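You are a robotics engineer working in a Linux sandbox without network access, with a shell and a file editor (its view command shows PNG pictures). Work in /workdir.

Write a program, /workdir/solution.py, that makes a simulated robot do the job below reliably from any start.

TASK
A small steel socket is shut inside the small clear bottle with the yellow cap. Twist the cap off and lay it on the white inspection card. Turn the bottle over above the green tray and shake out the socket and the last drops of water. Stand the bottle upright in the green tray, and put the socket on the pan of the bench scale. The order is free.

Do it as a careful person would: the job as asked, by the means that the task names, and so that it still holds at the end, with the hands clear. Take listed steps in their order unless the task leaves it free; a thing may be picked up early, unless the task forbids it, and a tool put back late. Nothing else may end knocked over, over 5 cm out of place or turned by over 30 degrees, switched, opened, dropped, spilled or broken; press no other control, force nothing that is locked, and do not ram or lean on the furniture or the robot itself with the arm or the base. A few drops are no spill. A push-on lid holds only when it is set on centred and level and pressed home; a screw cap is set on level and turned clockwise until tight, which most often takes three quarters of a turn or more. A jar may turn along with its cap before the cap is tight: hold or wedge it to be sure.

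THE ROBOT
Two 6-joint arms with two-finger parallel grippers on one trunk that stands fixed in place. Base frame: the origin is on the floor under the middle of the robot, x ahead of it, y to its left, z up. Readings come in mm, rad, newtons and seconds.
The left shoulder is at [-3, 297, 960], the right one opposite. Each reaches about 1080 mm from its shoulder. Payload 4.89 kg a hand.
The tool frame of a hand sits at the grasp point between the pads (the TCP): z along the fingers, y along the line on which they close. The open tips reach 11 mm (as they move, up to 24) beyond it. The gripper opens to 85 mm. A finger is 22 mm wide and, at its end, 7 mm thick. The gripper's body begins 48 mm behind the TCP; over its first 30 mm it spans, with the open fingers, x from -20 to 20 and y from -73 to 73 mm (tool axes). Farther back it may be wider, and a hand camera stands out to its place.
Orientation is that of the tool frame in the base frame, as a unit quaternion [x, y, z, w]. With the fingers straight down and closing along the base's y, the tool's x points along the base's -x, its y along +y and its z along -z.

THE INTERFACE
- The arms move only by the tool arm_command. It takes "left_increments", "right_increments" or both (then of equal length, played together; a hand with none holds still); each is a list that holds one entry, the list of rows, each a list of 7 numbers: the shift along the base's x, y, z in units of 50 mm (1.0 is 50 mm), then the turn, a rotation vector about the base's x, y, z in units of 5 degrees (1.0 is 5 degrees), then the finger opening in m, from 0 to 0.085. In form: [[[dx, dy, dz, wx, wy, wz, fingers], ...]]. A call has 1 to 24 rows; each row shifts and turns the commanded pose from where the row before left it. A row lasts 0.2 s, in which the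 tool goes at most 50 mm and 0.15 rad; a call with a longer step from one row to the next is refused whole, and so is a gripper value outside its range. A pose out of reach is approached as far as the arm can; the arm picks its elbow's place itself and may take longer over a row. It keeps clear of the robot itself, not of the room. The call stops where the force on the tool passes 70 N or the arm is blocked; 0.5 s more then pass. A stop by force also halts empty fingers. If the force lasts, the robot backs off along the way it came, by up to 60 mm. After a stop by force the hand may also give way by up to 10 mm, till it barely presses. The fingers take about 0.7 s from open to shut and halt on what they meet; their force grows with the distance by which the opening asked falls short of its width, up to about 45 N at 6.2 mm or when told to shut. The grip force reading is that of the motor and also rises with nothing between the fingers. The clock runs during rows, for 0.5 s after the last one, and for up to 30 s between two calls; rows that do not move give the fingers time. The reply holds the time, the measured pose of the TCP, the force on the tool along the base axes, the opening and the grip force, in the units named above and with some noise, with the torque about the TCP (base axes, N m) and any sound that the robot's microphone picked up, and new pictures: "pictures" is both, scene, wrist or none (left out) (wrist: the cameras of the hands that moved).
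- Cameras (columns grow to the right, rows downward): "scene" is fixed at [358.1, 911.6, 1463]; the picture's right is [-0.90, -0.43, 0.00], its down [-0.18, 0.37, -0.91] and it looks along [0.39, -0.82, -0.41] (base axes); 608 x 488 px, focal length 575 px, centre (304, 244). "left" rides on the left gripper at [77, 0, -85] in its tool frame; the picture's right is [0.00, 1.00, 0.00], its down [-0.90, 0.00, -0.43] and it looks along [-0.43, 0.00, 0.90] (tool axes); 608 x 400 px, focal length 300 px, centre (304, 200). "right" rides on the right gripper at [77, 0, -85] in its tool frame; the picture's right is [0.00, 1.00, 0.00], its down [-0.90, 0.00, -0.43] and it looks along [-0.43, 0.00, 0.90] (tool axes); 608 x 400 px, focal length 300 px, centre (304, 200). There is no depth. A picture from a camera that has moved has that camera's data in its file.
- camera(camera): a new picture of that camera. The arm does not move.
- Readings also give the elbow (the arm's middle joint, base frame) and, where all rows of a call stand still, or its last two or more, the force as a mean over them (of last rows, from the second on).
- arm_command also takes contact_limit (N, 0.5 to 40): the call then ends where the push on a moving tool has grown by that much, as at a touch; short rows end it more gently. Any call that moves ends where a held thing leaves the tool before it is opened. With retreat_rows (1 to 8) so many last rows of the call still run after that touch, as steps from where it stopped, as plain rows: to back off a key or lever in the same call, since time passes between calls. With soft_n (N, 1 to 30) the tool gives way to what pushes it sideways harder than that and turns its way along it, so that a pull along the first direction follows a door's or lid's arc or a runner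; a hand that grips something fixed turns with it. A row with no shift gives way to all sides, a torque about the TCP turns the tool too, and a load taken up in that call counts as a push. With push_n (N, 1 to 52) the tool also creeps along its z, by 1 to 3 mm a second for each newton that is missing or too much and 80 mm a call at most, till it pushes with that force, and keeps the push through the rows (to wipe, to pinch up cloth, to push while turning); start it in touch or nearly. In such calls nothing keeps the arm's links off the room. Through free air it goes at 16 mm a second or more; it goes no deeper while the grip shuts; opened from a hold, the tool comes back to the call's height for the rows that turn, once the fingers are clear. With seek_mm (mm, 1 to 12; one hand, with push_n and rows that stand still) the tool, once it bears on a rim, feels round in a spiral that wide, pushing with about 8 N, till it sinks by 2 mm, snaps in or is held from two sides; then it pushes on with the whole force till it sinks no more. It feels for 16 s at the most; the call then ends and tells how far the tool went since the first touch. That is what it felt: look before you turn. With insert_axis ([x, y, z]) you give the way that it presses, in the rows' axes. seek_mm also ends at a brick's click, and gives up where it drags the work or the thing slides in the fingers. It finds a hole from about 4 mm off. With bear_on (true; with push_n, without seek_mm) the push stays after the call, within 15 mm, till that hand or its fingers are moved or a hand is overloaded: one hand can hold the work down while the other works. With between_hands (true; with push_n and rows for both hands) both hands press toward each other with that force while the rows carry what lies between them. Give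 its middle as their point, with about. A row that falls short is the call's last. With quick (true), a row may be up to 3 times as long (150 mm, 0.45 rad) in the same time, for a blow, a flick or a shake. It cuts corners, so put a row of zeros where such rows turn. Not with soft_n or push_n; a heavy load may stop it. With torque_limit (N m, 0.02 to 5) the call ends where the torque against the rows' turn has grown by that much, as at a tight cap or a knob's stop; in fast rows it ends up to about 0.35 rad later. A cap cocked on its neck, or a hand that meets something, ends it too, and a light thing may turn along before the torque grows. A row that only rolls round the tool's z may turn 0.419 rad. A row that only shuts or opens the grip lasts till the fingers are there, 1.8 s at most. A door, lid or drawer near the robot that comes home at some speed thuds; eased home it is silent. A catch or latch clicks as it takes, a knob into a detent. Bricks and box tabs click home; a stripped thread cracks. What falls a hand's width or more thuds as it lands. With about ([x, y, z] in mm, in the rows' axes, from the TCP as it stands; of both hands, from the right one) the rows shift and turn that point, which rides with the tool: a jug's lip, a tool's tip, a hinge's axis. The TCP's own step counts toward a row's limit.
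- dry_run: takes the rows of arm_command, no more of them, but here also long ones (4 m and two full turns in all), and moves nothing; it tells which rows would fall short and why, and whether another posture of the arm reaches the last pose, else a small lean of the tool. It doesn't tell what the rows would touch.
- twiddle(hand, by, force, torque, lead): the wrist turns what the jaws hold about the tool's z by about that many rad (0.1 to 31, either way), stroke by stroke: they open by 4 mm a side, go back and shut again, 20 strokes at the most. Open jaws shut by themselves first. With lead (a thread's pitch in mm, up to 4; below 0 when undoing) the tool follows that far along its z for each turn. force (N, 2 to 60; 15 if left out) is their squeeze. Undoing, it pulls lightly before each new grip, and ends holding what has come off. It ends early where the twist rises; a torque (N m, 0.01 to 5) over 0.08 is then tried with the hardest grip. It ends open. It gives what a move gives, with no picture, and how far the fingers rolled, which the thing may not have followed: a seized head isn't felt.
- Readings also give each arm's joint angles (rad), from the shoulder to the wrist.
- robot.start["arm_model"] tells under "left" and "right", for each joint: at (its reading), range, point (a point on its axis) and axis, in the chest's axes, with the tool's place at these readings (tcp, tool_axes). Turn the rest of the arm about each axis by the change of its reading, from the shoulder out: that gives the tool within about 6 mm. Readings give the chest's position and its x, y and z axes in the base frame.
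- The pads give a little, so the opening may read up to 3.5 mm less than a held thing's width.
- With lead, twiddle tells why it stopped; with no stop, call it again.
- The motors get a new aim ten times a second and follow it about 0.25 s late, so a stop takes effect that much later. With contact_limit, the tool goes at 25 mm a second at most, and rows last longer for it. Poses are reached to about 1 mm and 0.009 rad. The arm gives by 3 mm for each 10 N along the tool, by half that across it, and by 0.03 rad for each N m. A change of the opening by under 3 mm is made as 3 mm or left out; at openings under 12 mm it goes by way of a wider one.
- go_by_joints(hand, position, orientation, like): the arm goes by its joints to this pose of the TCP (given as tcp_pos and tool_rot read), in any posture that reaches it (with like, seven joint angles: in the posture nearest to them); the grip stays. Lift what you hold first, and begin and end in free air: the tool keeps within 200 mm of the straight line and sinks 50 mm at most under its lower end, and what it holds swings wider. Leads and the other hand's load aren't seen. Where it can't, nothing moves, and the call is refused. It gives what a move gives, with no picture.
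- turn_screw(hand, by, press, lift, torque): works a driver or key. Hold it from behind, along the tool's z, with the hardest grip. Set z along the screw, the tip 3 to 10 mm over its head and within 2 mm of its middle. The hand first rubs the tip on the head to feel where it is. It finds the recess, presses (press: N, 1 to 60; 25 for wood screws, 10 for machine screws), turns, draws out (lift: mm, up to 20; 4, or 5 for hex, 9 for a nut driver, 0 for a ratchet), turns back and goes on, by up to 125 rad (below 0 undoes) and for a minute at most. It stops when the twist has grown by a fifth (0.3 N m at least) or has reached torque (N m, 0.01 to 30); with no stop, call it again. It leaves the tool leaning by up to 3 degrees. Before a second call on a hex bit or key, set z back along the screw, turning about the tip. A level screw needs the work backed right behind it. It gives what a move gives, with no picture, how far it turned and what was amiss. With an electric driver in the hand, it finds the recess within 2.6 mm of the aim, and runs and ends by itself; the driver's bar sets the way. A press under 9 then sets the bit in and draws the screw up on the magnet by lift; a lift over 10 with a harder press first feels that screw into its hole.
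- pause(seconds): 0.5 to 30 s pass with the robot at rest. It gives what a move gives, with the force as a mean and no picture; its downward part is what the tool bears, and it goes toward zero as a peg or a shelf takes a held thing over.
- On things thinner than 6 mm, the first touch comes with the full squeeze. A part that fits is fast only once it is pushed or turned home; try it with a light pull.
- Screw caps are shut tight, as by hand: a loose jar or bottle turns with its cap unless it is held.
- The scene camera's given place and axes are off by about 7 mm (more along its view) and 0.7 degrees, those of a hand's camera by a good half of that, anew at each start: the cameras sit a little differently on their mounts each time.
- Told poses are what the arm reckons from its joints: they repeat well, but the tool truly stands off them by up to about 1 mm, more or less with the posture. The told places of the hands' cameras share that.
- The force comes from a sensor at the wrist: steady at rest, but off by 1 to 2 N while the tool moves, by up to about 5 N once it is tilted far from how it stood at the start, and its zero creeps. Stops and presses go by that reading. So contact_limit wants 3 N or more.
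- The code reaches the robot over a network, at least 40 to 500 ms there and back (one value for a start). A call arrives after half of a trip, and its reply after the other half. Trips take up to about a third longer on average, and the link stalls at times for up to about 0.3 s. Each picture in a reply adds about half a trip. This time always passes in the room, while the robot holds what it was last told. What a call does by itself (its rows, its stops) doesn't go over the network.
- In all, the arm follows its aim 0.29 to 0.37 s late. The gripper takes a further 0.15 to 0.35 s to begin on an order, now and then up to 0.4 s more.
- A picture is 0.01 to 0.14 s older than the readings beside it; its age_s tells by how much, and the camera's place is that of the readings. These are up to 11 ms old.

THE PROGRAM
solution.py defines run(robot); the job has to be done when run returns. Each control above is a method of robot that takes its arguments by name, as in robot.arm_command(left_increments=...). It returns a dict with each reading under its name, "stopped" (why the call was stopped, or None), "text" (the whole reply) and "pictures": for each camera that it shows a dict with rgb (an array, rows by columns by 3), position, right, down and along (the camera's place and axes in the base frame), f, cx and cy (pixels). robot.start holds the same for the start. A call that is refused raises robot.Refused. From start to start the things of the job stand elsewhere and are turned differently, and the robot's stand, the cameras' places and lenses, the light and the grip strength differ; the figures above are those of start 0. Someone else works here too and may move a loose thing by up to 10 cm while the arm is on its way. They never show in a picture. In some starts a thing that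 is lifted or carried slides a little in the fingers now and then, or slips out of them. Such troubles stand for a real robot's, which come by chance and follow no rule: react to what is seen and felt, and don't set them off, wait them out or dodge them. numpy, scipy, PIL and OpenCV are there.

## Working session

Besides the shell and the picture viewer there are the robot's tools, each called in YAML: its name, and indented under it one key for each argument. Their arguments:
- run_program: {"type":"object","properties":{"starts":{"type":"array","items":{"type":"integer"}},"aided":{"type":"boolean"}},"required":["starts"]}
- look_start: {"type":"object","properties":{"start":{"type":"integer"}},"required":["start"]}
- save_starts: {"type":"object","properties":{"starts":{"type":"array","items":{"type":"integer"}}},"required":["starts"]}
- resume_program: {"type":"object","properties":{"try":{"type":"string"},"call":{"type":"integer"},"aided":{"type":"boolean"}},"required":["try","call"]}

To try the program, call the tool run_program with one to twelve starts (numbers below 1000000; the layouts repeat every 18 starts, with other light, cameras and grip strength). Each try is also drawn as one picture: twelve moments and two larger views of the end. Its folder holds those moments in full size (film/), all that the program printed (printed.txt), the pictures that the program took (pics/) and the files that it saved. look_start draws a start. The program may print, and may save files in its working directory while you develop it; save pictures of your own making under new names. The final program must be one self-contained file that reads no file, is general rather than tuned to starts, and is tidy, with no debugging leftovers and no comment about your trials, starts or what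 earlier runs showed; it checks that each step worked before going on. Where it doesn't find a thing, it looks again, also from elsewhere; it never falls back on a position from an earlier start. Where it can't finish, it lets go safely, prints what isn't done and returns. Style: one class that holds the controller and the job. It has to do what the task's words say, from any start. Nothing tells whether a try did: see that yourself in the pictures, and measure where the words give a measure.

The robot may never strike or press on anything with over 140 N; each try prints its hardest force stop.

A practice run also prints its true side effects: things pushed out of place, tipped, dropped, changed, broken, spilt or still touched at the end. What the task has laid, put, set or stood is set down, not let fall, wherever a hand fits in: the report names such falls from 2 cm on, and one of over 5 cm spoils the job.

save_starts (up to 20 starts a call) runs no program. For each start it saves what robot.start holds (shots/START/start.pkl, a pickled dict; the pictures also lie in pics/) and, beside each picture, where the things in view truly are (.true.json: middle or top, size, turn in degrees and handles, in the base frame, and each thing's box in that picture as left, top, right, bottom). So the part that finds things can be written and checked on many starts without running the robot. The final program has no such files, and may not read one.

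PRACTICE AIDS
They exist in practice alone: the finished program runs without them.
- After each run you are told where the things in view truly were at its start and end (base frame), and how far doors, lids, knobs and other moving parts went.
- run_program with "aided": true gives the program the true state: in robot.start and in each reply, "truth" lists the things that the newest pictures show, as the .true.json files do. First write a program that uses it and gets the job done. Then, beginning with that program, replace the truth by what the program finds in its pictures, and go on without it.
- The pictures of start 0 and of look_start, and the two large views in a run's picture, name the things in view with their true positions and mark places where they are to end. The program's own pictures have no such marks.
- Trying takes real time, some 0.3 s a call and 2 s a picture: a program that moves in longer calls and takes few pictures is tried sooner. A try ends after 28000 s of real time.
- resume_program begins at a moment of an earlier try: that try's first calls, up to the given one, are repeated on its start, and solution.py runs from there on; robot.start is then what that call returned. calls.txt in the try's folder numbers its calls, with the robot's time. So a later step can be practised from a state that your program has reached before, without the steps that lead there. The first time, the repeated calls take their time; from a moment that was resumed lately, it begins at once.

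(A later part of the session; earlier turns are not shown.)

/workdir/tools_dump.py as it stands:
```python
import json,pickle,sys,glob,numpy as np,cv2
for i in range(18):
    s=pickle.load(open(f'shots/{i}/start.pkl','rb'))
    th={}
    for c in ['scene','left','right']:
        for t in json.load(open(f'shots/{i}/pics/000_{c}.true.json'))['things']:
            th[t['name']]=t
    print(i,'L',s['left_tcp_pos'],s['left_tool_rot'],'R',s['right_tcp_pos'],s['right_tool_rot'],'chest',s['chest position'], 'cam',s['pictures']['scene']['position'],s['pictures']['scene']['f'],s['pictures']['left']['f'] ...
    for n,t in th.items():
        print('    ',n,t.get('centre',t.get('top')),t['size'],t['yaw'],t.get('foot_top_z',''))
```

View /tmp/m0.png

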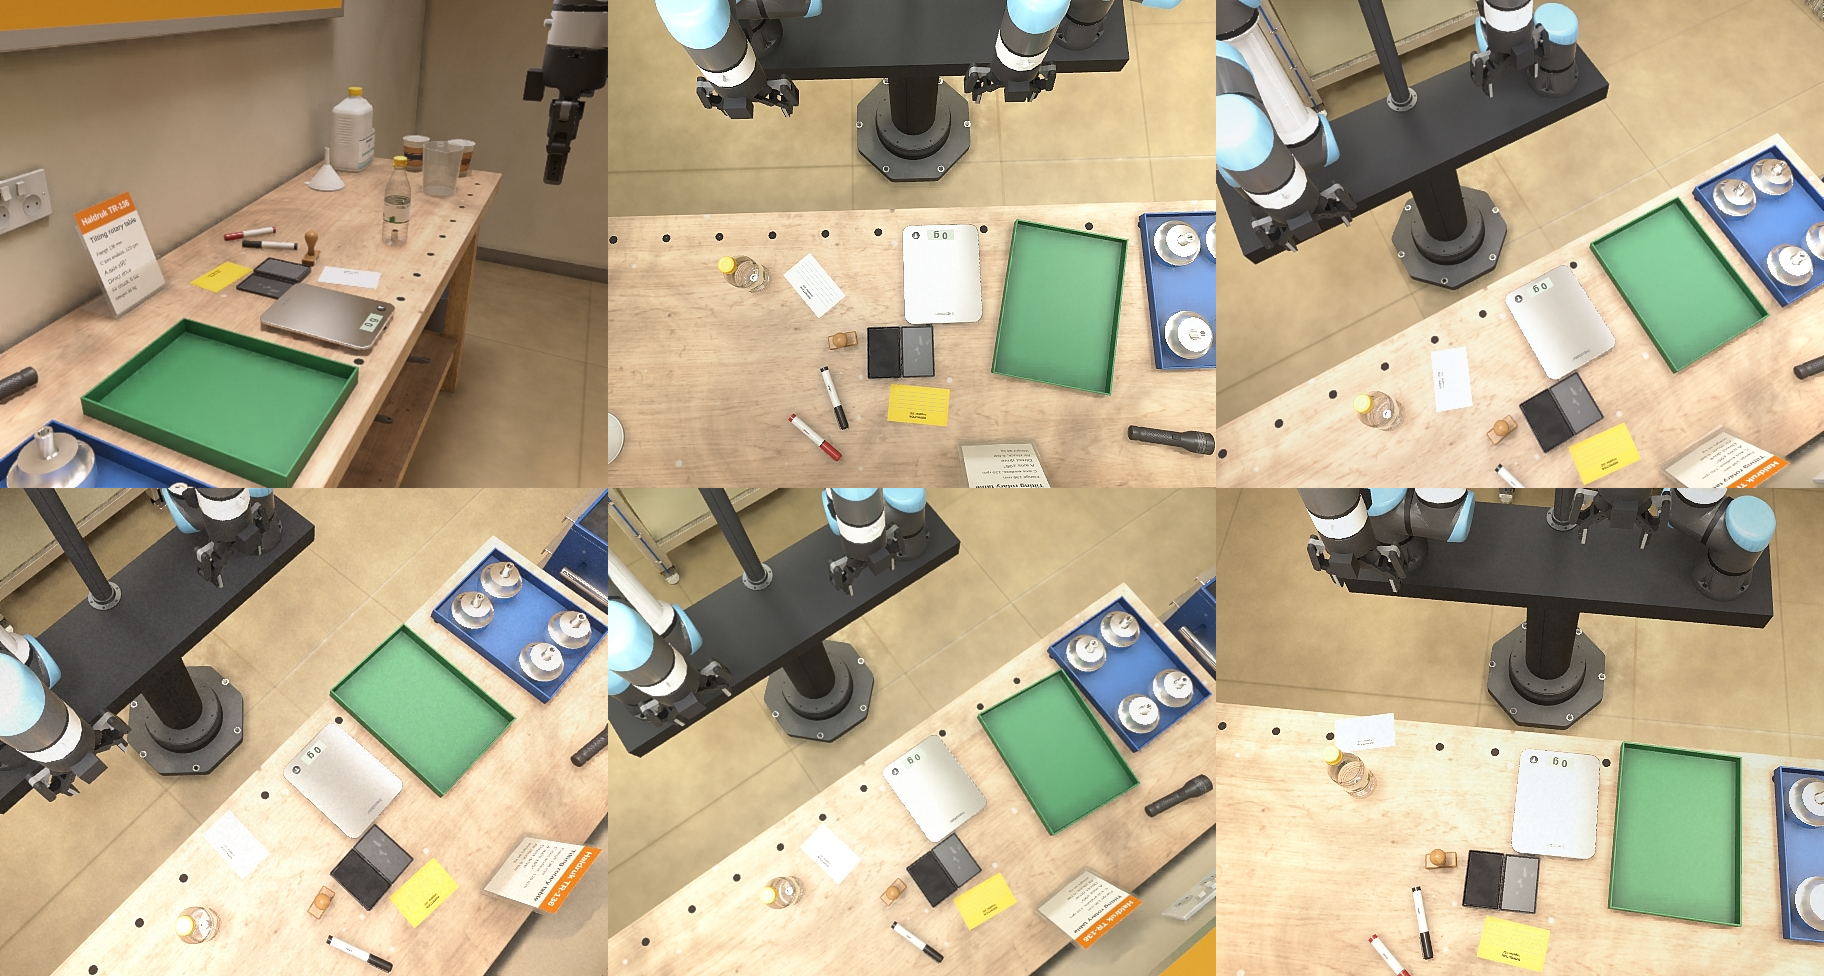

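View /tmp/m1.png

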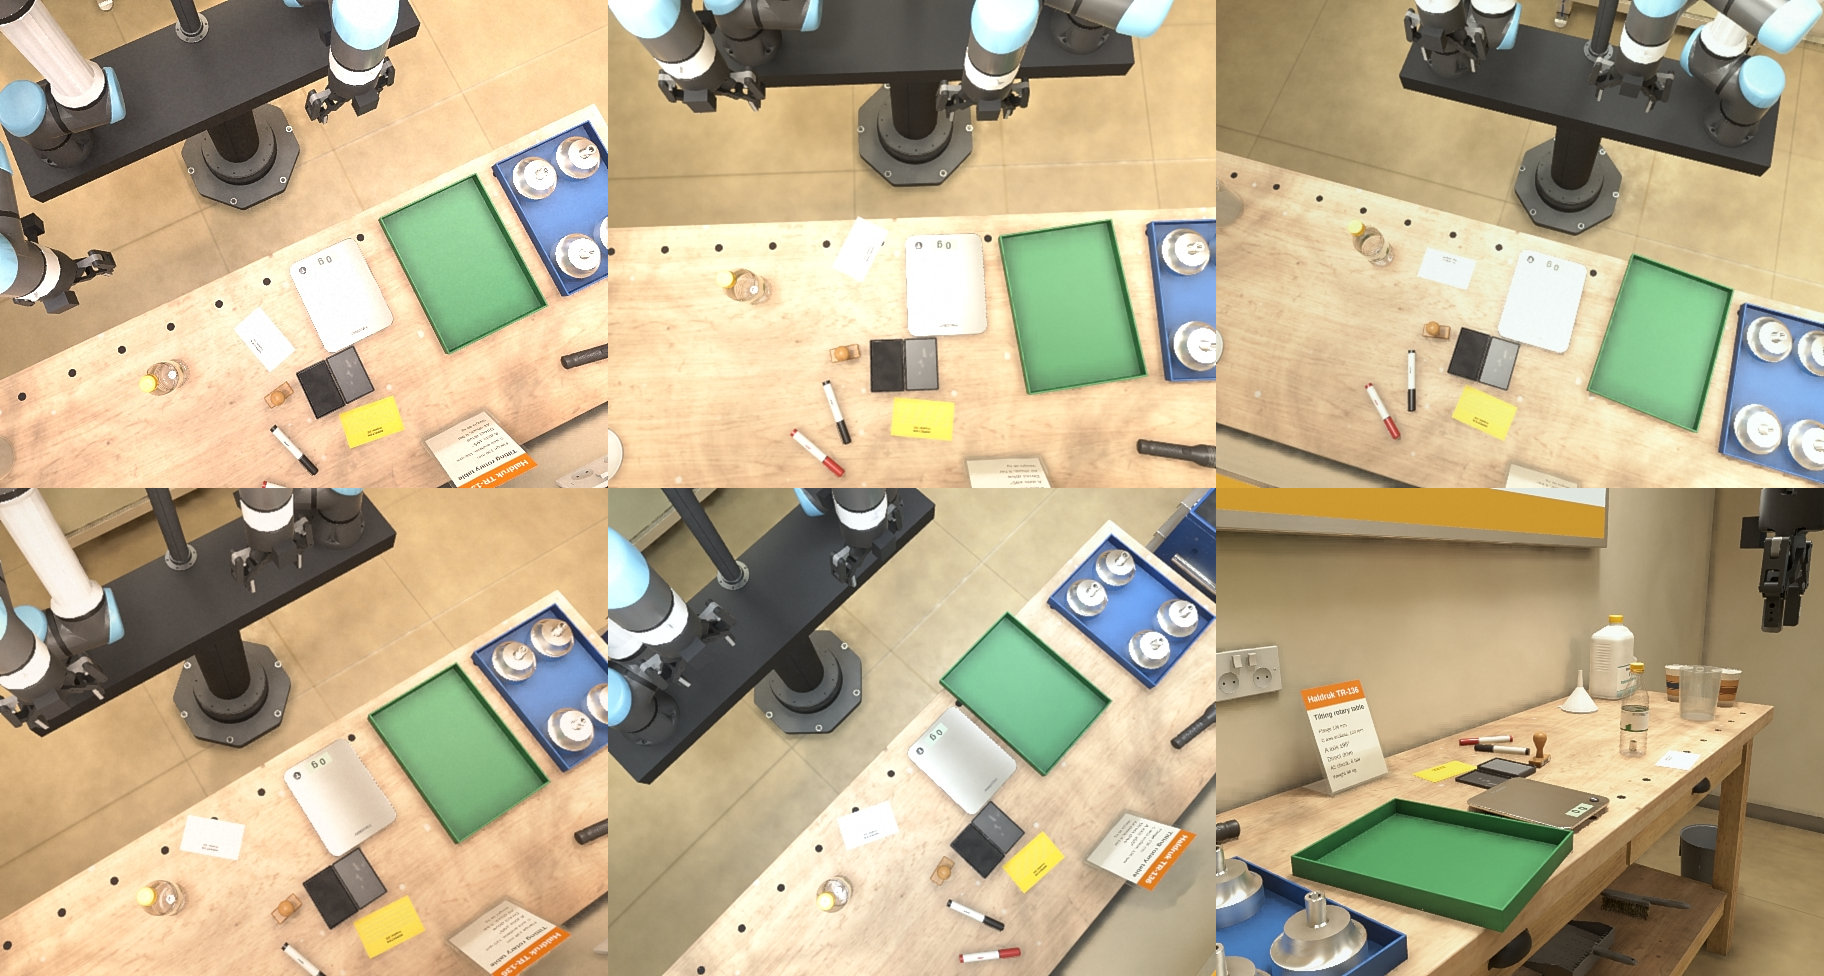

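View /tmp/m2.png

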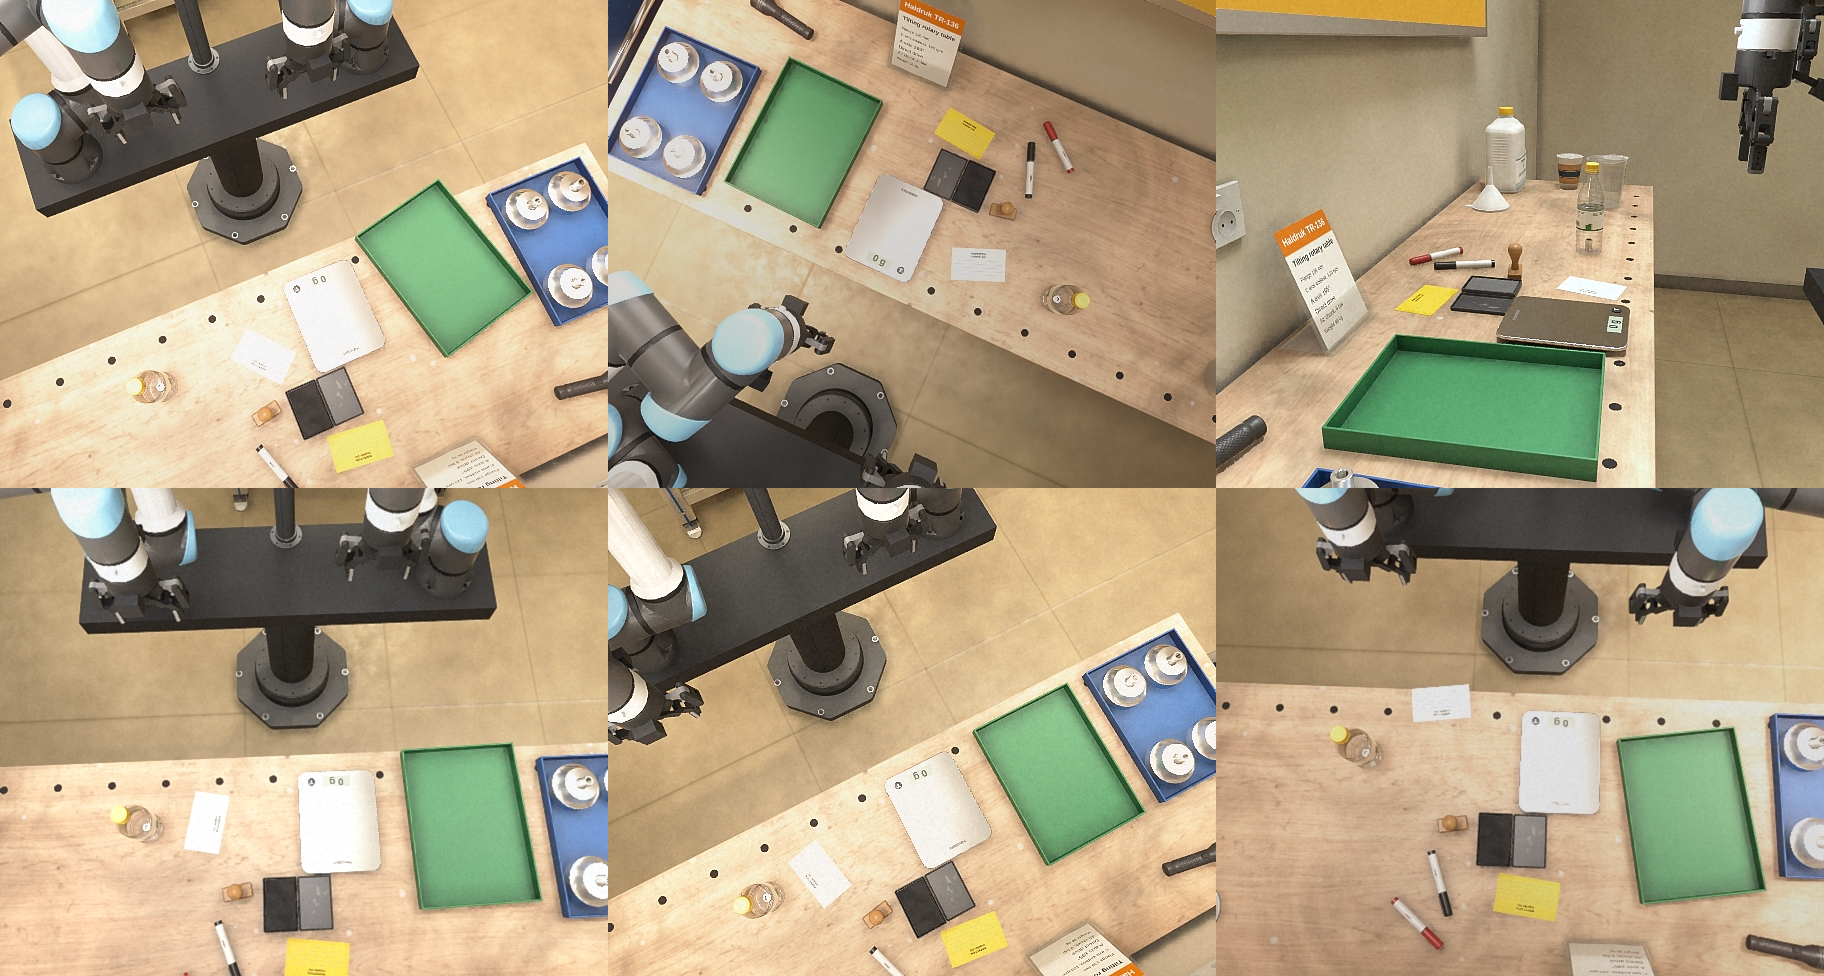

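```bash
cd /workdir; sed -i "s/t\['size'\],t\['yaw'\]/t.get('size',t),t.get('yaw')/" tools_dump.py; python3 tools_dump.py | grep -v inside
```

```text
0 L [373.0, 107.4, 1247.0] [0.0, 1.0, 0.0, 0.0] R [354.5, -157.5, 1315.4] [0.0, 1.0, 0.002, 0.0] chest [-0.0, -0.2, 960.0] cam [ 358.1  911.6 1463. ] 574.7 299.6 299.6
     water bottle [720.0, -370.0, 986.0] [64.0, 64.0, 213.0] 0.0 [880.0, 1093.0]
     card [748.0, -140.0, 882.0] [70.0, 70.0] -83.0 
     green finished parts tray [770.0, 320.0, 896.0] [340.0, 250.0, 32.0] 0.0 [880.0, 912.0]
     10 mm socket [720.0, -370.0, 898.0] [18.0, 18.0, 28.0] 0.0 [884.0, 912.0]
     bench scale pan [738.0, 40.0, 898.0] [146.0, 140.0] -90.0 
1 L [452.3, 143.2, 1204.1] [0.0, 1.0, 0.0, 0.0] R [490.3, -272.0, 1252.1] [0.0, 1.0, 0.001, 0.0] chest [0.0, -0.1, 959.9] cam [ 885.   -32.5 2087.5] 547.0 299.6 299.6
     water bottle [720.0, -370.0, 986.0] [64.0, 64.0, 213.0] 0.0 [880.0, 1093.0]
     card [737.0, -244.0, 882.0] [70.0, 70.0] -55.0 
     green finished parts tray [798.0, 296.0, 896.0] [340.0, 250.0, 32.0] 168.0 [880.0, 912.0]
     10 mm socket [720.0, -370.0, 898.0] [18.0, 18.0, 28.0] 0.0 [884.0, 912.0]
     bench scale pan [738.0, 40.0, 898.0] [146.0, 140.0] -90.0 
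     lid [720.0, -370.0, 1090.0] [32.0, 32.0, 13.0] 0.0 [1083.0, 1096.0]
     bench scale tare button [634.0, -15.0, 899.0] {'name': 'bench scale tare button', 'centre': [634.0, -15.0, 899.0], 'handles': [[634.0, -15.0, 901.0]], 'moves': 'slides', 'axis': [0.0, 0.0, -1.0], 'now': -0.0, 'shut_open': [0.0, 2.0], 'box': [459, 199, 471, 210]} None 
     bench scale [720.0, 40.0, 889.0] [170.0, 220.0, 18.0] -90.0 [880.0, 898.0]
     inspection card [737.0, -244.0, 881.0] [127.0, 76.0, 2.0] -141.0 [880.0, 882.0]
2 L [368.7, 122.3, 1272.0] [0.0, 1.0, 0.0, 0.001] R [477.5, -294.3, 1259.8] [0.0, 1.0, 0.001, 0.002] chest [0.0, 0.0, 960.2] cam [ 953.9 -178.3 2041.3] 529.1 299.6 299.6
     water bottle [720.0, -370.0, 986.0] [64.0, 64.0, 213.0] 0.0 [880.0, 1093.0]
     card [714.0, -225.0, 882.0] [70.0, 70.0] -114.0 
     green finished parts tray [770.0, 320.0, 896.0] [340.0, 250.0, 32.0] 0.0 [880.0, 912.0]
     10 mm socket [720.0, -370.0, 898.0] [18.0, 18.0, 28.0] 0.0 [884.0, 912.0]
     bench scale pan [738.0, 40.0, 898.0] [146.0, 140.0] -90.0 
     lid [720.0, -370.0, 1090.0] [32.0, 32.0, 13.0] 0.0 [1083.0, 1096.0]
3 L [370.0, 116.4, 1243.5] [0.0, 1.0, 0.0, 0.0] R [483.4, -284.0, 1256.9] [0.0, 1.0, 0.0, 0.0] chest [-0.2, 0.3, 960.0] cam [ 854.4 -227.  2038.1] 536.8 299.6 299.6
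     water bottle [720.0, -370.0, 986.0] [64.0, 64.0, 213.0] 0.0 [880.0, 1093.0]
     card [649.0, -217.0, 882.0] [70.0, 70.0] -97.0 
     green finished parts tray [737.0, 288.0, 896.0] [340.0, 250.0, 32.0] 178.0 [880.0, 912.0]
     10 mm socket [720.0, -370.0, 898.0] [18.0, 18.0, 28.0] 0.0 [884.0, 912.0]
     bench scale pan [738.0, 40.0, 898.0] [146.0, 140.0] -90.0 
     lid [720.0, -370.0, 1090.0] [32.0, 32.0, 13.0] 0.0 [1083.0, 1096.0]
     inspection card [649.0, -217.0, 881.0] [127.0, 76.0, 2.0] 178.0 [880.0, 882.0]
4 L [365.9, 128.5, 1277.6] [0.0, 1.0, 0.0, 0.0] R [402.0, -250.5, 1275.2] [0.0, 1.0, 0.0, 0.001] chest [-0.1, 0.0, 960.0] cam [ 839.1 -119.2 2114.8] 512.5 299.6 299.6
     water bottle [720.0, -370.0, 986.0] [64.0, 64.0, 213.0] 0.0 [880.0, 1093.0]
     card [702.0, -251.0, 882.0] [70.0, 70.0] -82.0 
     green finished parts tray [820.0, 340.0, 896.0] [340.0, 250.0, 32.0] -6.0 [880.0, 912.0]
     10 mm socket [720.0, -370.0, 898.0] [18.0, 18.0, 28.0] 0.0 [884.0, 912.0]
     bench scale pan [738.0, 40.0, 898.0] [146.0, 140.0] -90.0 
     lid [720.0, -370.0, 1090.0] [32.0, 32.0, 13.0] 0.0 [1083.0, 1096.0]
5 L [380.1, 78.2, 1303.9] [0.0, 1.0, 0.0, 0.0] R [463.3, -315.7, 1246.0] [0.0, 1.0, 0.0, 0.0] chest [0.2, -0.1, 960.0] cam [ 996.1  -10.9 2040.2] 567.7 299.6 299.6
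     water bottle [720.0, -370.0, 986.0] [64.0, 64.0, 213.0] 0.0 [880.0, 1093.0]
     card [605.0, -386.0, 882.0] [70.0, 70.0] 9.0 
     green finished parts tray [753.0, 287.0, 896.0] [340.0, 250.0, 32.0] 178.0 [880.0, 912.0]
     10 mm socket [720.0, -370.0, 898.0] [18.0, 18.0, 28.0] 0.0 [884.0, 912.0]
     bench scale pan [738.0, 40.0, 898.0] [146.0, 140.0] -90.0 
     lid [720.0, -370.0, 1090.0] [32.0, 32.0, 13.0] 0.0 [1083.0, 1096.0]
     inspection card [605.0, -386.0, 881.0] [127.0, 76.0, 2.0] -77.0 [880.0, 882.0]
6 L [446.8, 157.9, 1247.8] [0.0, 1.0, -0.001, 0.0] R [526.8, -364.6, 1229.9] [0.0, 1.0, 0.0, -0.001] chest [-0.1, -0.0, 960.0] cam [ 745.6  -66.  2084.4] 524.9 299.6 299.6
     water bottle [720.0, -370.0, 986.0] [64.0, 64.0, 213.0] 0.0 [880.0, 1093.0]
     card [736.0, -159.0, 882.0] [70.0, 70.0] -78.0 
     green finished parts tray [770.0, 320.0, 896.0] [340.0, 250.0, 32.0] 0.0 [880.0, 912.0]
     10 mm socket [720.0, -370.0, 898.0] [18.0, 18.0, 28.0] 0.0 [884.0, 912.0]
     bench scale pan [738.0, 40.0, 898.0] [146.0, 140.0] -90.0 
     lid [720.0, -370.0, 1090.0] [32.0, 32.0, 13.0] 0.0 [1083.0, 1096.0]
     bench scale tare button [634.0, -15.0, 899.0] {'name': 'bench scale tare button', 'centre': [634.0, -15.0, 899.0], 'handles': [[634.0, -15.0, 901.0]], 'moves': 'slides', 'axis': [0.0, 0.0, -1.0], 'now': -0.0, 'shut_open': [0.0, 2.0], 'box': [528, 192, 541, 204]} None 
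7 L [465.4, 90.9, 1204.5] [0.0, 1.0, -0.001, 0.0] R [459.7, -321.5, 1253.8] [0.0, 1.0, 0.0, 0.0] chest [-0.1, 0.0, 960.2] cam [ 859.3  -36.9 2078.2] 542.0 299.6 299.6
     water bottle [720.0, -370.0, 986.0] [64.0, 64.0, 213.0] 0.0 [880.0, 1093.0]
     card [634.0, -145.0, 882.0] [70.0, 70.0] 58.0 
     green finished parts tray [774.0, 305.0, 896.0] [340.0, 250.0, 32.0] -173.0 [880.0, 912.0]
     10 mm socket [720.0, -370.0, 898.0] [18.0, 18.0, 28.0] 0.0 [884.0, 912.0]
     bench scale pan [738.0, 40.0, 898.0] [146.0, 140.0] -90.0 
     lid [720.0, -370.0, 1090.0] [32.0, 32.0, 13.0] 0.0 [1083.0, 1096.0]
     bench scale tare button [634.0, -15.0, 899.0] {'name': 'bench scale tare button', 'centre': [634.0, -15.0, 899.0], 'handles': [[634.0, -15.0, 901.0]], 'moves': 'slides', 'axis': [0.0, 0.0, -1.0], 'now': -0.0, 'shut_open': [0.0, 2.0], 'box': [480, 220, 492, 230]} None 
     bench scale [720.0, 40.0, 889.0] [170.0, 220.0, 18.0] -90.0 [880.0, 898.0]
     inspection card [634.0, -145.0, 881.0] [127.0, 76.0, 2.0] -28.0 [880.0, 882.0]
8 L [377.1, 91.8, 1241.9] [0.0, 1.0, 0.0, 0.0] R [409.8, -238.1, 1285.9] [-0.001, 1.0, 0.0, 0.0] chest [0.1, -0.0, 959.8] cam [ 959.2   57.3 2057. ] 498.1 299.6 299.6
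     water bottle [720.0, -370.0, 986.0] [64.0, 64.0, 213.0] 0.0 [880.0, 1093.0]
     card [707.0, -207.0, 882.0] [70.0, 70.0] 176.0 
     green finished parts tray [734.0, 327.0, 896.0] [340.0, 250.0, 32.0] 175.0 [880.0, 912.0]
     10 mm socket [720.0, -370.0, 898.0] [18.0, 18.0, 28.0] 0.0 [884.0, 912.0]
     bench scale pan [738.0, 40.0, 898.0] [146.0, 140.0] -90.0 
     lid [720.0, -370.0, 1090.0] [32.0, 32.0, 13.0] 0.0 [1083.0, 1096.0]
     bench scale tare button [634.0, -15.0, 899.0] {'name': 'bench scale tare button', 'centre': [634.0, -15.0, 899.0], 'handles': [[634.0, -15.0, 901.0]], 'moves': 'slides', 'axis': [0.0, 0.0, -1.0], 'now': -0.0, 'shut_open': [0.0, 2.0], 'box': [423, 234, 434, 243]} None 
9 L [385.1, 47.3, 1261.9] [0.0, 1.0, 0.0, 0.001] R [437.2, -350.9, 1279.5] [0.0, 1.0, 0.0, 0.0] chest [0.1, 0.1, 960.0] cam [ 891.9 -202.2 2061.8] 540.2 299.6 299.6
     water bottle [720.0, -420.0, 986.0] [64.0, 64.0, 213.0] 0.0 [880.0, 1093.0]
     card [650.0, -290.0, 882.0] [70.0, 70.0] -46.0 
     green finished parts tray [770.0, 270.0, 896.0] [340.0, 250.0, 32.0] 0.0 [880.0, 912.0]
     10 mm socket [720.0, -420.0, 898.0] [18.0, 18.0, 28.0] 0.0 [884.0, 912.0]
     bench scale pan [738.0, -10.0, 898.0] [146.0, 140.0] -90.0 
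     lid [720.0, -420.0, 1090.0] [32.0, 32.0, 13.0] 0.0 [1083.0, 1096.0]
10 L [369.8, 117.3, 1259.3] [-0.001, 1.0, 0.0, 0.0] R [330.8, -202.1, 1321.4] [0.0, 1.0, 0.0, 0.001] chest [-0.0, 0.0, 960.0] cam [ 751.7 -175.  2060.2] 497.7 299.6 299.6
     water bottle [720.0, -370.0, 986.0] [64.0, 64.0, 213.0] 0.0 [880.0, 1093.0]
     card [665.0, -224.0, 882.0] [70.0, 70.0] -31.0 
     green finished parts tray [718.0, 269.0, 896.0] [340.0, 250.0, 32.0] 0.0 [880.0, 912.0]
     10 mm socket [720.0, -370.0, 898.0] [18.0, 18.0, 28.0] 0.0 [884.0, 912.0]
     bench scale pan [738.0, 40.0, 898.0] [146.0, 140.0] -90.0 
11 L [368.9, 120.0, 1248.3] [0.001, 1.0, 0.0, 0.0] R [319.4, -670.7, 1311.8] [0.001, 1.0, 0.001, 0.0] chest [0.1, -0.0, 960.1] cam [ 205.3  906.1 1305. ] 607.4 299.6 299.6
     water bottle [770.0, -370.0, 986.0] [64.0, 64.0, 213.0] 0.0 [880.0, 1093.0]
     card [662.0, -382.0, 882.0] [70.0, 70.0] 3.0 
     green finished parts tray [780.0, 300.0, 896.0] [340.0, 250.0, 32.0] -170.0 [880.0, 912.0]
     10 mm socket [770.0, -370.0, 898.0] [18.0, 18.0, 28.0] 0.0 [884.0, 912.0]
     bench scale pan [788.0, 40.0, 898.0] [146.0, 140.0] -90.0 
12 L [368.8, 121.9, 1276.1] [0.0, 1.0, 0.0, 0.0] R [353.2, -160.3, 1295.7] [0.0, 1.0, 0.002, 0.0] chest [-0.1, 0.0, 960.0] cam [ 840.1  -86.  2084.1] 526.9 299.6 299.6
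     water bottle [720.0, -370.0, 986.0] [64.0, 64.0, 213.0] 0.0 [880.0, 1093.0]
     card [743.0, -142.0, 882.0] [70.0, 70.0] -53.0 
     green finished parts tray [712.0, 317.0, 896.0] [340.0, 250.0, 32.0] 13.0 [880.0, 912.0]
     10 mm socket [720.0, -370.0, 898.0] [18.0, 18.0, 28.0] 0.0 [884.0, 912.0]
     bench scale pan [738.0, 40.0, 898.0] [146.0, 140.0] -90.0 
13 L [464.7, 97.7, 1204.3] [-0.001, 1.0, -0.001, 0.001] R [349.4, -168.8, 1301.8] [0.0, 1.0, 0.001, 0.0] chest [-0.2, 0.1, 960.1] cam [ 590.4  -64.2 2122.4] 525.2 299.6 299.6
     water bottle [720.0, -370.0, 986.0] [64.0, 64.0, 213.0] 0.0 [880.0, 1093.0]
     card [722.0, -177.0, 882.0] [70.0, 70.0] 18.0 
     green finished parts tray [819.0, 320.0, 896.0] [340.0, 250.0, 32.0] -2.0 [880.0, 912.0]
     10 mm socket [720.0, -370.0, 898.0] [18.0, 18.0, 28.0] 0.0 [884.0, 912.0]
     bench scale pan [738.0, 40.0, 898.0] [146.0, 140.0] -90.0 
     bench scale tare button [634.0, -15.0, 899.0] {'name': 'bench scale tare button', 'centre': [634.0, -15.0, 899.0], 'handles': [[634.0, -15.0, 901.0]], 'moves': 'slides', 'axis': [0.0, 0.0, -1.0], 'now': -0.0, 'shut_open': [0.0, 2.0], 'box': [378, 253, 388, 261]} None 
     bench scale [720.0, 40.0, 889.0] [170.0, 220.0, 18.0] -90.0 [880.0, 898.0]
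14 L [455.3, 133.8, 1204.1] [0.0, 1.0, 0.0, 0.001] R [343.2, -182.0, 1307.4] [0.001, 1.0, 0.001, 0.001] chest [0.1, 0.1, 960.1] cam [ 613.9 1038.  1363.9] 592.4 299.6 299.6
     water bottle [720.0, -320.0, 986.0] [64.0, 64.0, 213.0] 0.0 [880.0, 1093.0]
     card [691.0, -99.0, 882.0] [70.0, 70.0] 71.0 
     green finished parts tray [807.0, 348.0, 896.0] [340.0, 250.0, 32.0] -178.0 [880.0, 912.0]
     10 mm socket [720.0, -320.0, 898.0] [18.0, 18.0, 28.0] 0.0 [884.0, 912.0]
     bench scale pan [738.0, 90.0, 898.0] [146.0, 140.0] -90.0 
     bench scale tare button [634.0, 35.0, 899.0] {'name': 'bench scale tare button', 'centre': [634.0, 35.0, 899.0], 'handles': [[634.0, 35.0, 901.0]], 'moves': 'slides', 'axis': [0.0, 0.0, -1.0], 'now': -0.0, 'shut_open': [0.0, 2.0]} None 
     bench scale [720.0, 90.0, 889.0] [170.0, 220.0, 18.0] -90.0 [880.0, 898.0]
15 L [355.3, 154.9, 1276.4] [-0.001, 1.0, 0.0, 0.001] R [414.2, -230.9, 1263.8] [0.0, 1.0, 0.0, 0.0] chest [-0.0, 0.2, 959.9] cam [ 882.     8.2 2071.4] 541.1 299.6 299.6
     water bottle [720.0, -320.0, 986.0] [64.0, 64.0, 213.0] 0.0 [880.0, 1093.0]
     card [710.0, -197.0, 882.0] [70.0, 70.0] 75.0 
     green finished parts tray [738.0, 368.0, 896.0] [340.0, 250.0, 32.0] 1.0 [880.0, 912.0]
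     10 mm socket [720.0, -320.0, 898.0] [18.0, 18.0, 28.0] 0.0 [884.0, 912.0]
     bench scale pan [738.0, 90.0, 898.0] [146.0, 140.0] -90.0 
     lid [720.0, -320.0, 1090.0] [32.0, 32.0, 13.0] 0.0 [1083.0, 1096.0]
16 L [365.3, 129.4, 1268.5] [0.0, 1.0, -0.001, -0.001] R [459.7, -320.7, 1238.0] [0.0, 1.0, 0.0, 0.001] chest [-0.1, 0.1, 960.1] cam [ 825.4  -78.9 2106.6] 537.6 299.6 299.6
     water bottle [770.0, -370.0, 986.0] [64.0, 64.0, 213.0] 0.0 [880.0, 1093.0]
     card [776.0, -255.0, 882.0] [70.0, 70.0] -81.0 
     green finished parts tray [820.0, 320.0, 896.0] [340.0, 250.0, 32.0] 0.0 [880.0, 912.0]
     10 mm socket [770.0, -370.0, 898.0] [18.0, 18.0, 28.0] 0.0 [884.0, 912.0]
     bench scale pan [788.0, 40.0, 898.0] [146.0, 140.0] -90.0 
     lid [770.0, -370.0, 1090.0] [32.0, 32.0, 13.0] 0.0 [1083.0, 1096.0]
17 L [525.1, 197.2, 1203.3] [0.0, 1.0, 0.001, -0.001] R [479.3, -290.5, 1227.2] [0.0, 1.0, 0.0, 0.0] chest [0.0, 0.1, 960.0] cam [ 933.4  -24.4 2081.9] 564.2 299.6 299.6
     water bottle [720.0, -370.0, 986.0] [64.0, 64.0, 213.0] 0.0 [880.0, 1093.0]
     card [597.0, -224.0, 882.0] [70.0, 70.0] 3.0 
     green finished parts tray [818.0, 309.0, 896.0] [340.0, 250.0, 32.0] -172.0 [880.0, 912.0]
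     10 mm socket [720.0, -370.0, 898.0] [18.0, 18.0, 28.0] 0.0 [884.0, 912.0]
     bench scale pan [738.0, 40.0, 898.0] [146.0, 140.0] -90.0 
     lid [720.0, -370.0, 1090.0] [32.0, 32.0, 13.0] 0.0 [1083.0, 1096.0]
     inspection card [597.0, -224.0, 881.0] [127.0, 76.0, 2.0] -83.0 [880.0, 882.0]
     bench scale tare button [634.0, -15.0, 899.0] {'name': 'bench scale tare button', 'centre': [634.0, -15.0, 899.0], 'handles': [[634.0, -15.0, 901.0]], 'moves': 'slides', 'axis': [0.0, 0.0, -1.0], 'now': -0.0, 'shut_open': [0.0, 2.0], 'box': [477, 216, 489, 226]} None 
     bench scale [720.0, 40.0, 889.0] [170.0, 220.0, 18.0] -90.0 [880.0, 898.0]
```

```bash
mkdir -p /workdir/dev; cd /workdir; mv tools_dump.py dev/; cat > dev/kin.py <<'E'
import numpy as np,pickle
from scipy.spatial.transform import Rotation as Rot
from scipy.optimize import least_squares
S=pickle.load(open('/workdir/shots/0/start.pkl','rb'))
def fk(hand,q,S=S):
    m=S['arm_model'][hand]
    R=np.eye(3);t=np.zeros(3);pts=[]
    for i in range(7):
        p=np.array(m['point'][i]);a=np.array(m['axis'][i])
        pts.append(R@p+t+[0,0,960])
        if np.linalg.norm(a)==0: continue
        r=Rot.from_rotvec(a/np.linalg.norm(a)*(q[i]-m['at'][i])).as_matrix()
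        t=t+R@(p-r@p);R=R@r
    return R@np.array(m['tcp'])+t+[0,0,960],R@np.array(m['tool_axes']).T,pts
def ik(hand,p,R,q0):
    idx=[0,1,3,4,5,6]
    def f(x):
        q=np.zeros(7);q[idx]=x
        a,b,_=fk(hand,q)
        return np.r_[a-p,300*Rot.from_matrix(b@R.T).as_rotvec()]
    r=least_squares(f,np.array(q0)[idx]);q=np.zeros(7);q[idx]=r.x
    return q,np.linalg.norm(r.fun)
def side(yaw,roll=0,pitch=0):
    z=np.array([np.cos(yaw)*np.cos(pitch),np.sin(yaw)*np.cos(pitch),-np.sin(pitch)]);y=np.array([np.sin(yaw),-np.cos(yaw),0]);x=np.cross(y,z)
    return np.c_[x,y,z]@Rot.from_rotvec([0,0,roll]).as_matrix()
def down(yaw=0):
    return Rot.from_rotvec([0,0,yaw]).as_matrix()@np.diag([-1,1,-1.])
if __name__=='__main__':
    np.set_printoptions(precision=2,suppress=True,linewidth=200)
    print(side(0))
    for p,yaw in [((720,-370,990),-50),((720,-370,990),-55),((720,-370,990),-45),((720,-420,990),-52),((770,-370,990),-48),((700,-320,990),-50),((770,320,990),0),((770,320,990),-30),((650,100,1200),-45)]:
        q,e=ik('left',np.array(p),side(np.radians(yaw)),[.5,.8,0,1.2,.4,-1.5,0])
        print(p,yaw,q,round(e,1),np.array(fk('left',q)[2])[3:].round().tolist())
    for p in [(720,-370,1100),(770,-370,1100),(770,-370,1200),(850,-370,1100),(870,-370,1110),(776,-255,900),(691,-99,900),(876,-99,900)]:
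        q,e=ik('right',np.array(p),down(),S['right_joint angles']);print(p,q,round(e,1))
    for p in [(770,320,900),(950,250,900),(980,250,900),(738,40,920),(788,40,920),(738,-10,920),(738,-10,1000),(788,40,1050)]:
        q,e=ik('left',np.array(p),down(),S['left_joint angles']);print(p,q,round(e,1))
E
python3 dev/kin.py
```

```text
[[ 0.  0.  1.]
 [ 0. -1.  0.]
 [ 1.  0.  0.]]
(720, -370, 990) -50 [ 0.7   1.14  0.    0.55  0.12 -1.4   0.  ] 0.0 [[350.0, 164.0, 1136.0], [647.0, -88.0, 1090.0], [564.0, -185.0, 1090.0], [629.0, -261.0, 990.0]]
(720, -370, 990) -55 [ 0.68  1.15  0.    0.54  0.11 -1.29  0.  ] 0.0 [[357.0, 171.0, 1134.0], [661.0, -73.0, 1090.0], [581.0, -172.0, 1090.0], [638.0, -254.0, 990.0]]
(720, -370, 990) -45 [ 0.73  1.15  0.    0.53  0.11 -1.52  0.  ] 0.0 [[344.0, 156.0, 1134.0], [634.0, -104.0, 1090.0], [549.0, -199.0, 1090.0], [619.0, -270.0, 990.0]]
(720, -420, 990) -52 [ 0.74  1.42  0.   -0.   -0.14 -1.4   0.  ] 7.8 [[365.0, 132.0, 1026.0], [651.0, -129.0, 1086.0], [566.0, -223.0, 1086.0], [628.0, -303.0, 987.0]]
(770, -370, 990) -48 [ 0.67  1.41  0.   -0.   -0.16 -1.41  0.  ] 2.3 [[383.0, 152.0, 1027.0], [686.0, -89.0, 1089.0], [606.0, -188.0, 1089.0], [674.0, -263.0, 989.0]]
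(700, -320, 990) -50 [ 0.67  0.96  0.    0.9   0.29 -1.37  0.  ] 0.0 [[329.0, 198.0, 1203.0], [623.0, -35.0, 1090.0], [544.0, -135.0, 1090.0], [609.0, -211.0, 990.0]]
(770, 320, 990) 0 [-0.07  0.4   0.    1.9   0.73 -1.5   0.  ] 0.0 [[227.0, 425.0, 1351.0], [519.0, 447.0, 1090.0], [528.0, 320.0, 1090.0], [628.0, 320.0, 990.0]]
(770, 320, 990) -30 [-0.31  0.45  0.    1.83  0.7  -0.73  0.  ] 0.0 [[237.0, 470.0, 1343.0], [521.0, 562.0, 1090.0], [560.0, 441.0, 1090.0], [647.0, 391.0, 990.0]]
(650, 100, 1200) -45 [ 0.04  0.1   0.    1.69  0.21 -0.82  0.  ] 0.0 [[100.0, 412.0, 1383.0], [483.0, 398.0, 1300.0], [479.0, 271.0, 1300.0], [549.0, 200.0, 1200.0]]
(720, -370, 1100) [-0.13  0.38  0.    1.23  1.6   1.57 -0.13] 0.0
(770, -370, 1100) [-0.12  0.51  0.    1.03  1.54  1.57 -0.12] 0.0
(770, -370, 1200) [-0.12  0.56  0.    0.69  1.25  1.57 -0.12] 0.0
(850, -370, 1100) [-0.11  0.77  0.    0.6   1.37  1.57 -0.11] 0.0
(870, -370, 1110) [-0.1   0.88  0.    0.38  1.26  1.57 -0.1 ] 0.0
(776, -255, 900) [0.04 0.66 0.   1.31 1.97 1.57 0.04] 0.0
(691, -99, 900) [0.28 0.6  0.   1.41 2.01 1.57 0.28] 0.0
(876, -99, 900) [0.22 1.08 0.   0.54 1.62 1.57 0.22] 0.0
(770, 320, 900) [-0.05  0.62  0.    1.38  2.    1.57 -0.05] 0.0
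(950, 250, 900) [0.04 1.32 0.   0.06 1.38 1.57 0.04] 0.0
(980, 250, 900) [ 0.03  1.36  0.   -0.    1.4   1.56  0.03] 21.6
(738, 40, 920) [0.34 0.75 0.   1.11 1.85 1.57 0.34] 0.0
(788, 40, 920) [0.32 0.87 0.   0.89 1.76 1.57 0.32] 0.0
(738, -10, 920) [0.4  0.82 0.   0.98 1.8  1.57 0.4 ] 0.0
(738, -10, 1000) [0.4  0.78 0.   0.84 1.62 1.57 0.4 ] 0.0
(788, 40, 1050) [0.32 0.86 0.   0.57 1.43 1.57 0.32] 0.0
```

```bash
cd /workdir; cat > dev/base.py <<'E'
import numpy as np, cv2, pickle
from scipy.spatial.transform import Rotation as Rot
np.set_printoptions(precision=2,suppress=True,linewidth=200)
def side(yaw,roll=0,pitch=0):
    z=np.array([np.cos(yaw)*np.cos(pitch),np.sin(yaw)*np.cos(pitch),-np.sin(pitch)]);y=np.array([np.sin(yaw),-np.cos(yaw),0]);x=np.cross(y,z)
    return np.c_[x,y,z]@Rot.from_rotvec([0,0,roll]).as_matrix()
def down(yaw=0,pitch=0):
    return Rot.from_rotvec([0,0,yaw]).as_matrix()@Rot.from_rotvec([0,-pitch,0]).as_matrix()@np.diag([-1,1,-1.])
rad=np.radians
class B:
    def __init__(s,robot):
        s.r=robot;s.st=dict(robot.start);s.open={h:s.st[h+'_grip_width']/1000 for h in('left','right')}
        s.open={h:min(v,.085) for h,v in s.open.items()};s.truth={}
        s.up(robot.start)
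    def up(s,r):
        s.st.update(r)
        for t in r.get('truth',[]) or []:
            s.truth[t['name']]=t
        return r
    def pos(s,h): return np.array(s.st[h+'_tcp_pos'],float)
    def rot(s,h): return Rot.from_quat(s.st[h+'_tool_rot']).as_matrix()
    def rep(s,tag,h):
        print(tag,h,'t',s.st['time'],s.pos(h),'z',s.rot(h)[:,2],'F',s.st[h+'_wrist_force'],'T',s.st[h+'_wrist_torque'],'w',s.st[h+'_grip_width'],s.st[h+'_grip_force'],'q',s.st[h+'_joint angles'],'stop',s.st['stopped'])
    def rows(s,h,rows,**k):
        for i in range(0,len(rows),24):
            r=s.up(s.r.arm_command(**{h+'_increments':[rows[i:i+24]]},**k))
            if r['stopped']: break
        return r
    def move(s,h,p=None,R=None,step=40,turn=.12,**k):
        d=np.zeros(3) if p is None else np.array(p,float)-s.pos(h)
        w=np.zeros(3) if R is None else Rot.from_matrix(R@s.rot(h).T).as_rotvec()
        n=int(max(1,np.ceil(np.linalg.norm(d)/step),np.ceil(np.linalg.norm(w)/turn)))
        row=[*map(float,d/n/50),*map(float,np.degrees(w)/n/5),s.open[h]]
        return s.rows(h,[row]*n,**k)
    def grip(s,h,w):
        s.open[h]=w/1000
        return s.rows(h,[[0,0,0,0,0,0,s.open[h]]]*2)
    def look(s,c):
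        r=s.up(s.r.camera(camera=c));return r['pictures'][c]
    def joints(s,h,p,R,like):
        return s.up(s.r.go_by_joints(hand=h,position=[float(x) for x in p],orientation=[float(x) for x in Rot.from_matrix(R).as_quat()],like=like))
E
cat > dev/e1.py <<'E'
def run(robot):
    b=B(robot)
    print(robot.start['truth'])
    bx=np.array(b.truth['water bottle']['centre'])
    b.move('left',[600,320,1250],down());b.rep('a','left');b.look('left')
    b.move('left',[600,100,1200],down());b.rep('a','left');b.look('left')
    b.move('left',[560,200,1250],down())
    b.move('right',[600,-300,1250],down());b.rep('a','right');b.look('right')
    b.move('right',[bx[0],bx[1],1180],down());b.rep('a','right');b.look('right')
    bx=np.array(b.truth['water bottle']['centre']);print(bx)
    b.move('right',[bx[0],bx[1],1135],down());b.rep('a','right');b.look('right')
    try:
        r=b.joints('left',[600,0,1200],side(rad(-50)),[.5,.3,0,1.5,.3,-1.3,0]);print(r['text'])
    except robot.Refused as e: print('refused',e);return
    b.look('scene')
    R=side(rad(-50));p=np.array([bx[0],bx[1],990])
    b.move('left',p-R[:,2]*200+[0,0,60],R);b.rep('a','left');b.look('left')
    b.move('left',p-R[:,2]*100,R);b.rep('a','left');b.look('left');b.look('scene')
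    b.move('left',p-R[:,2]*100,side(rad(-50),0,rad(-15)));b.rep('a','left');b.look('left')
E
cat dev/base.py dev/e1.py > solution.py
```

```text
(no output)
```

run_program:
  starts: [0]
  aided: true

```text
start 0: the program ran to its end; ended at 20 s after 20 calls; force stops 0; side effects: none; picture: runs/002_start0/film.png
truly, at the start (base frame, mm): water bottle middle [720.0, -370.0, 986.0], turned 0.0 degrees; card top [748.0, -140.0, 882.0], turned -83.0 degrees; green finished parts tray middle [770.0, 320.0, 896.0], turned 0.0 degrees; green finished parts tray inside top [770.0, 320.0, 884.0], turned 0.0 degrees; 10 mm socket middle [720.0, -370.0, 898.0], turned 0.0 degrees; bench scale pan top [738.0, 40.0, 898.0], turned -90.0 degrees
truly, at the end (base frame, mm): water bottle middle [720.0, -370.0, 986.0], turned 0.0 degrees; card top [748.0, -140.0, 882.0], turned -83.0 degrees; green finished parts tray middle [770.0, 320.0, 896.0], turned 0.0 degrees; green finished parts tray inside top [770.0, 320.0, 884.0], turned 0.0 degrees; 10 mm socket middle [720.0, -370.0, 898.0], turned 0.0 degrees; bench scale pan top [738.0, 40.0, 898.0], turned -90.0 degrees; lid middle [720.0, -370.0, 1090.0], turned 0.0 degrees; inspection card middle [748.0, -140.0, 881.0], turned -169.0 degrees; rubber stamp middle [860.0, -180.0, 919.0], turned -80.0 degrees; bench scale tare button middle [634.0, -15.0, 899.0], slid to -0.0 (shut 0.0, open 2.0); ink pad middle [888.0, -55.0, 888.0], turned 0.0 degrees; bench scale middle [720.0, 40.0, 889.0], turned -90.0 degrees; marker pen middle [980.0, -200.0, 889.0], turned 20.0 degrees; marker pen middle [1060.0, -240.0, 889.0], turned 50.0 degrees
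truly, parts that move: bench scale tare button slides from 0 (shut) to 2 (open) mm: -0 at the start, -0 to -0 on the way, -0 at the end
': 0.0, 'tilt': 0, 'foot_top_z': [880.0, 912.0]}, {'name': 'green finished parts tray inside', 'top': [770.0, 320.0, 884.0], 'size': [330.0, 240.0], 'yaw': 0.0}, {'name': '10 mm socket', 'centre': [720.0, -370.0, 898.0], 'size': [18.0, 18.0, 28.0], 'yaw': 0.0, 'tilt': 0, 'foot_top_z': [884.0, 912.0]}, {'name': 'bench scale pan', 'top': [738.0, 40.0, 898.0], 'size': [146.0, 140.0], 'yaw': -90.0}]
a left t 2.5 [ 599.9  320.3 1251. ] z [-0. -0. -1.] F [0.2, 0.3, -0.3] T [-0.05, 0.02, -0.01] w 85.1 0.1 q [-0.065, 0.134, 0.0, 1.147, 1.279, 1.569, -0.066] stop None
a left t 4.4 [ 600.1   99.5 1198.7] z [ 0.  0. -1.] F [-0.3, 0.1, -0.1] T [0.0, -0.05, 0.0] w 85.1 0.0 q [0.321, 0.309, 0.0, 1.066, 1.374, 1.573, 0.321] stop None
a right t 8.0 [ 599.7 -299.8 1250.3] z [-0. -0. -1.] F [-0.2, 0.2, 0.2] T [-0.03, -0.02, 0.01] w 85.1 0.1 q [-0.026, 0.145, 0.0, 1.136, 1.279, 1.571, -0.026] stop None
a right t 9.6 [ 720.6 -369.9 1180. ] z [-0. -0. -1.] F [-0.2, 0.2, -0.4] T [-0.03, -0.02, -0.01] w 85.1 0.0 q [-0.127, 0.394, 0.0, 0.997, 1.391, 1.571, -0.129] stop None
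[ 720. -370.  986.]
a right t 10.7 [ 719.5 -369.9 1134.6] z [ 0. -0. -1.] F [0.2, -0.2, -0.1] T [0.04, 0.05, 0.01] w 85.1 0.1 q [-0.127, 0.377, 0.0, 1.14, 1.517, 1.573, -0.127] stop None
time: 14.5
left_tcp_pos: [600.1, 0.2, 1200.0]
left_tool_rot: [0.64, -0.301, 0.641, 0.299]
left_wrist_force: [-1.2, -3.0, 0.3]
left_wrist_torque: [0.09, -0.12, 0.3]
left_grip_width: 85.1
left_grip_force: 0.0
left_joint angles: [0.244, 0.112, 0.0, 1.672, 0.213, -0.939, -0.003]
left_elbow: [104.1, 402.1, 1381.9]
right_tcp_pos: [719.7, -370.0, 1134.6]
right_tool_rot: [0.0, 1.0, -0.001, 0.0]
right_wrist_force: [-0.2, -0.2, -0.6]
right_wrist_torque: [0.02, -0.01, 0.0]
right_grip_width: 85.1
right_grip_force: 0.0
right_joint angles: [-0.127, 0.377, 0.0, 1.14, 1.517, 1.573, -0.127]
right_elbow: [216.1, -433.0, 1355.2]
chest position: [-0.1, -0.2, 960.0]
chest axes: [[1.0, 0.0, 0.0001], [0.0, 1.0, 0.0], [-0.0001, 0.0, 1.0]]
a left t 16.7 [ 591.6 -216.9 1050. ] z [ 0.65 -0.76 -0.  ] F [-1.5, -3.5, -0.1] T [0.05, -0.14, 0.38] w 85.1 0.1 q [0.648, 0.546, 0.0, 1.482, 0.456, -1.351, 0.005] stop None
a left t 18.0 [ 655.2 -293.2  990.1] z [ 0.65 -0.76  0.  ] F [-1.5, -3.5, 0.2] T [0.05, -0.09, 0.38] w 85.1 0.0 q [0.681, 0.833, 0.0, 1.148, 0.41, -1.382, -0.003] stop None
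a left t 19.4 [ 656.3 -293.3  990.8] z [ 0.62 -0.74  0.26] F [-1.2, -3.9, 0.5] T [-0.05, -0.05, 0.33] w 85.1 0.1 q [0.681, 0.871, 0.0, 1.262, 0.827, -1.382, 0.049] stop None
```

```bash
cd /workdir; ls runs/002_start0 runs/002_start0/pics; cat runs/002_start0/calls.txt | head -30; cat > dev/mont.py <<'E'
import sys,cv2,numpy as np
# usage: mont.py out cols scale files...
out,cols,sc=sys.argv[1],int(sys.argv[2]),float(sys.argv[3])
ims=[]
for f in sys.argv[4:]:
    im=cv2.imread(f);im=cv2.resize(im,None,fx=sc,fy=sc,interpolation=cv2.INTER_AREA if sc<1 else cv2.INTER_CUBIC)
    cv2.putText(im,'/'.join(f.split('/')[-3::2])[:-4],(3,14),0,.45,(255,0,255),1);ims.append(im)
H=max(i.shape[0] for i in ims);W=max(i.shape[1] for i in ims)
ims=[cv2.copyMakeBorder(i,0,H-i.shape[0],0,W-i.shape[1],0) for i in ims]
while len(ims)%cols: ims.append(np.zeros_like(ims[0]))
cv2.imwrite(out,np.vstack([np.hstack(ims[i:i+cols]) for i in range(0,len(ims),cols)]))
E
python3 dev/mont.py /tmp/m.png 3 1 $(ls runs/002_start0/pics/*.png | grep -v 000_ | head -9)
```

```text
runs/002_start0:
calls.txt
film
film.png
pics
printed.txt
solution.py

runs/002_start0/pics:
000_left.json
000_left.png
000_right.json
000_right.png
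000_scene.json
000_scene.png
002_left.json
002_left.png
004_left.json
004_left.png
008_right.json
008_right.png
010_right.json
010_right.png
012_right.json
012_right.png
015_scene.json
015_scene.png
017_left.json
017_left.png
019_left.json
019_left.png
020_scene.json
020_scene.png
022_left.json
022_left.png
1 2.5 s arm_command
2 2.5 s camera
3 4.4 s arm_command
4 4.5 s camera
5 5.8 s arm_command
6 8.0 s arm_command
7 8.1 s camera
8 9.6 s arm_command
9 9.6 s camera
10 10.7 s arm_command
11 10.8 s camera
12 14.5 s go_by_joints
13 14.5 s camera
14 16.7 s arm_command
15 16.7 s camera
16 18.0 s arm_command
17 18.1 s camera
18 18.1 s camera
19 19.4 s arm_command
20 19.5 s camera
```

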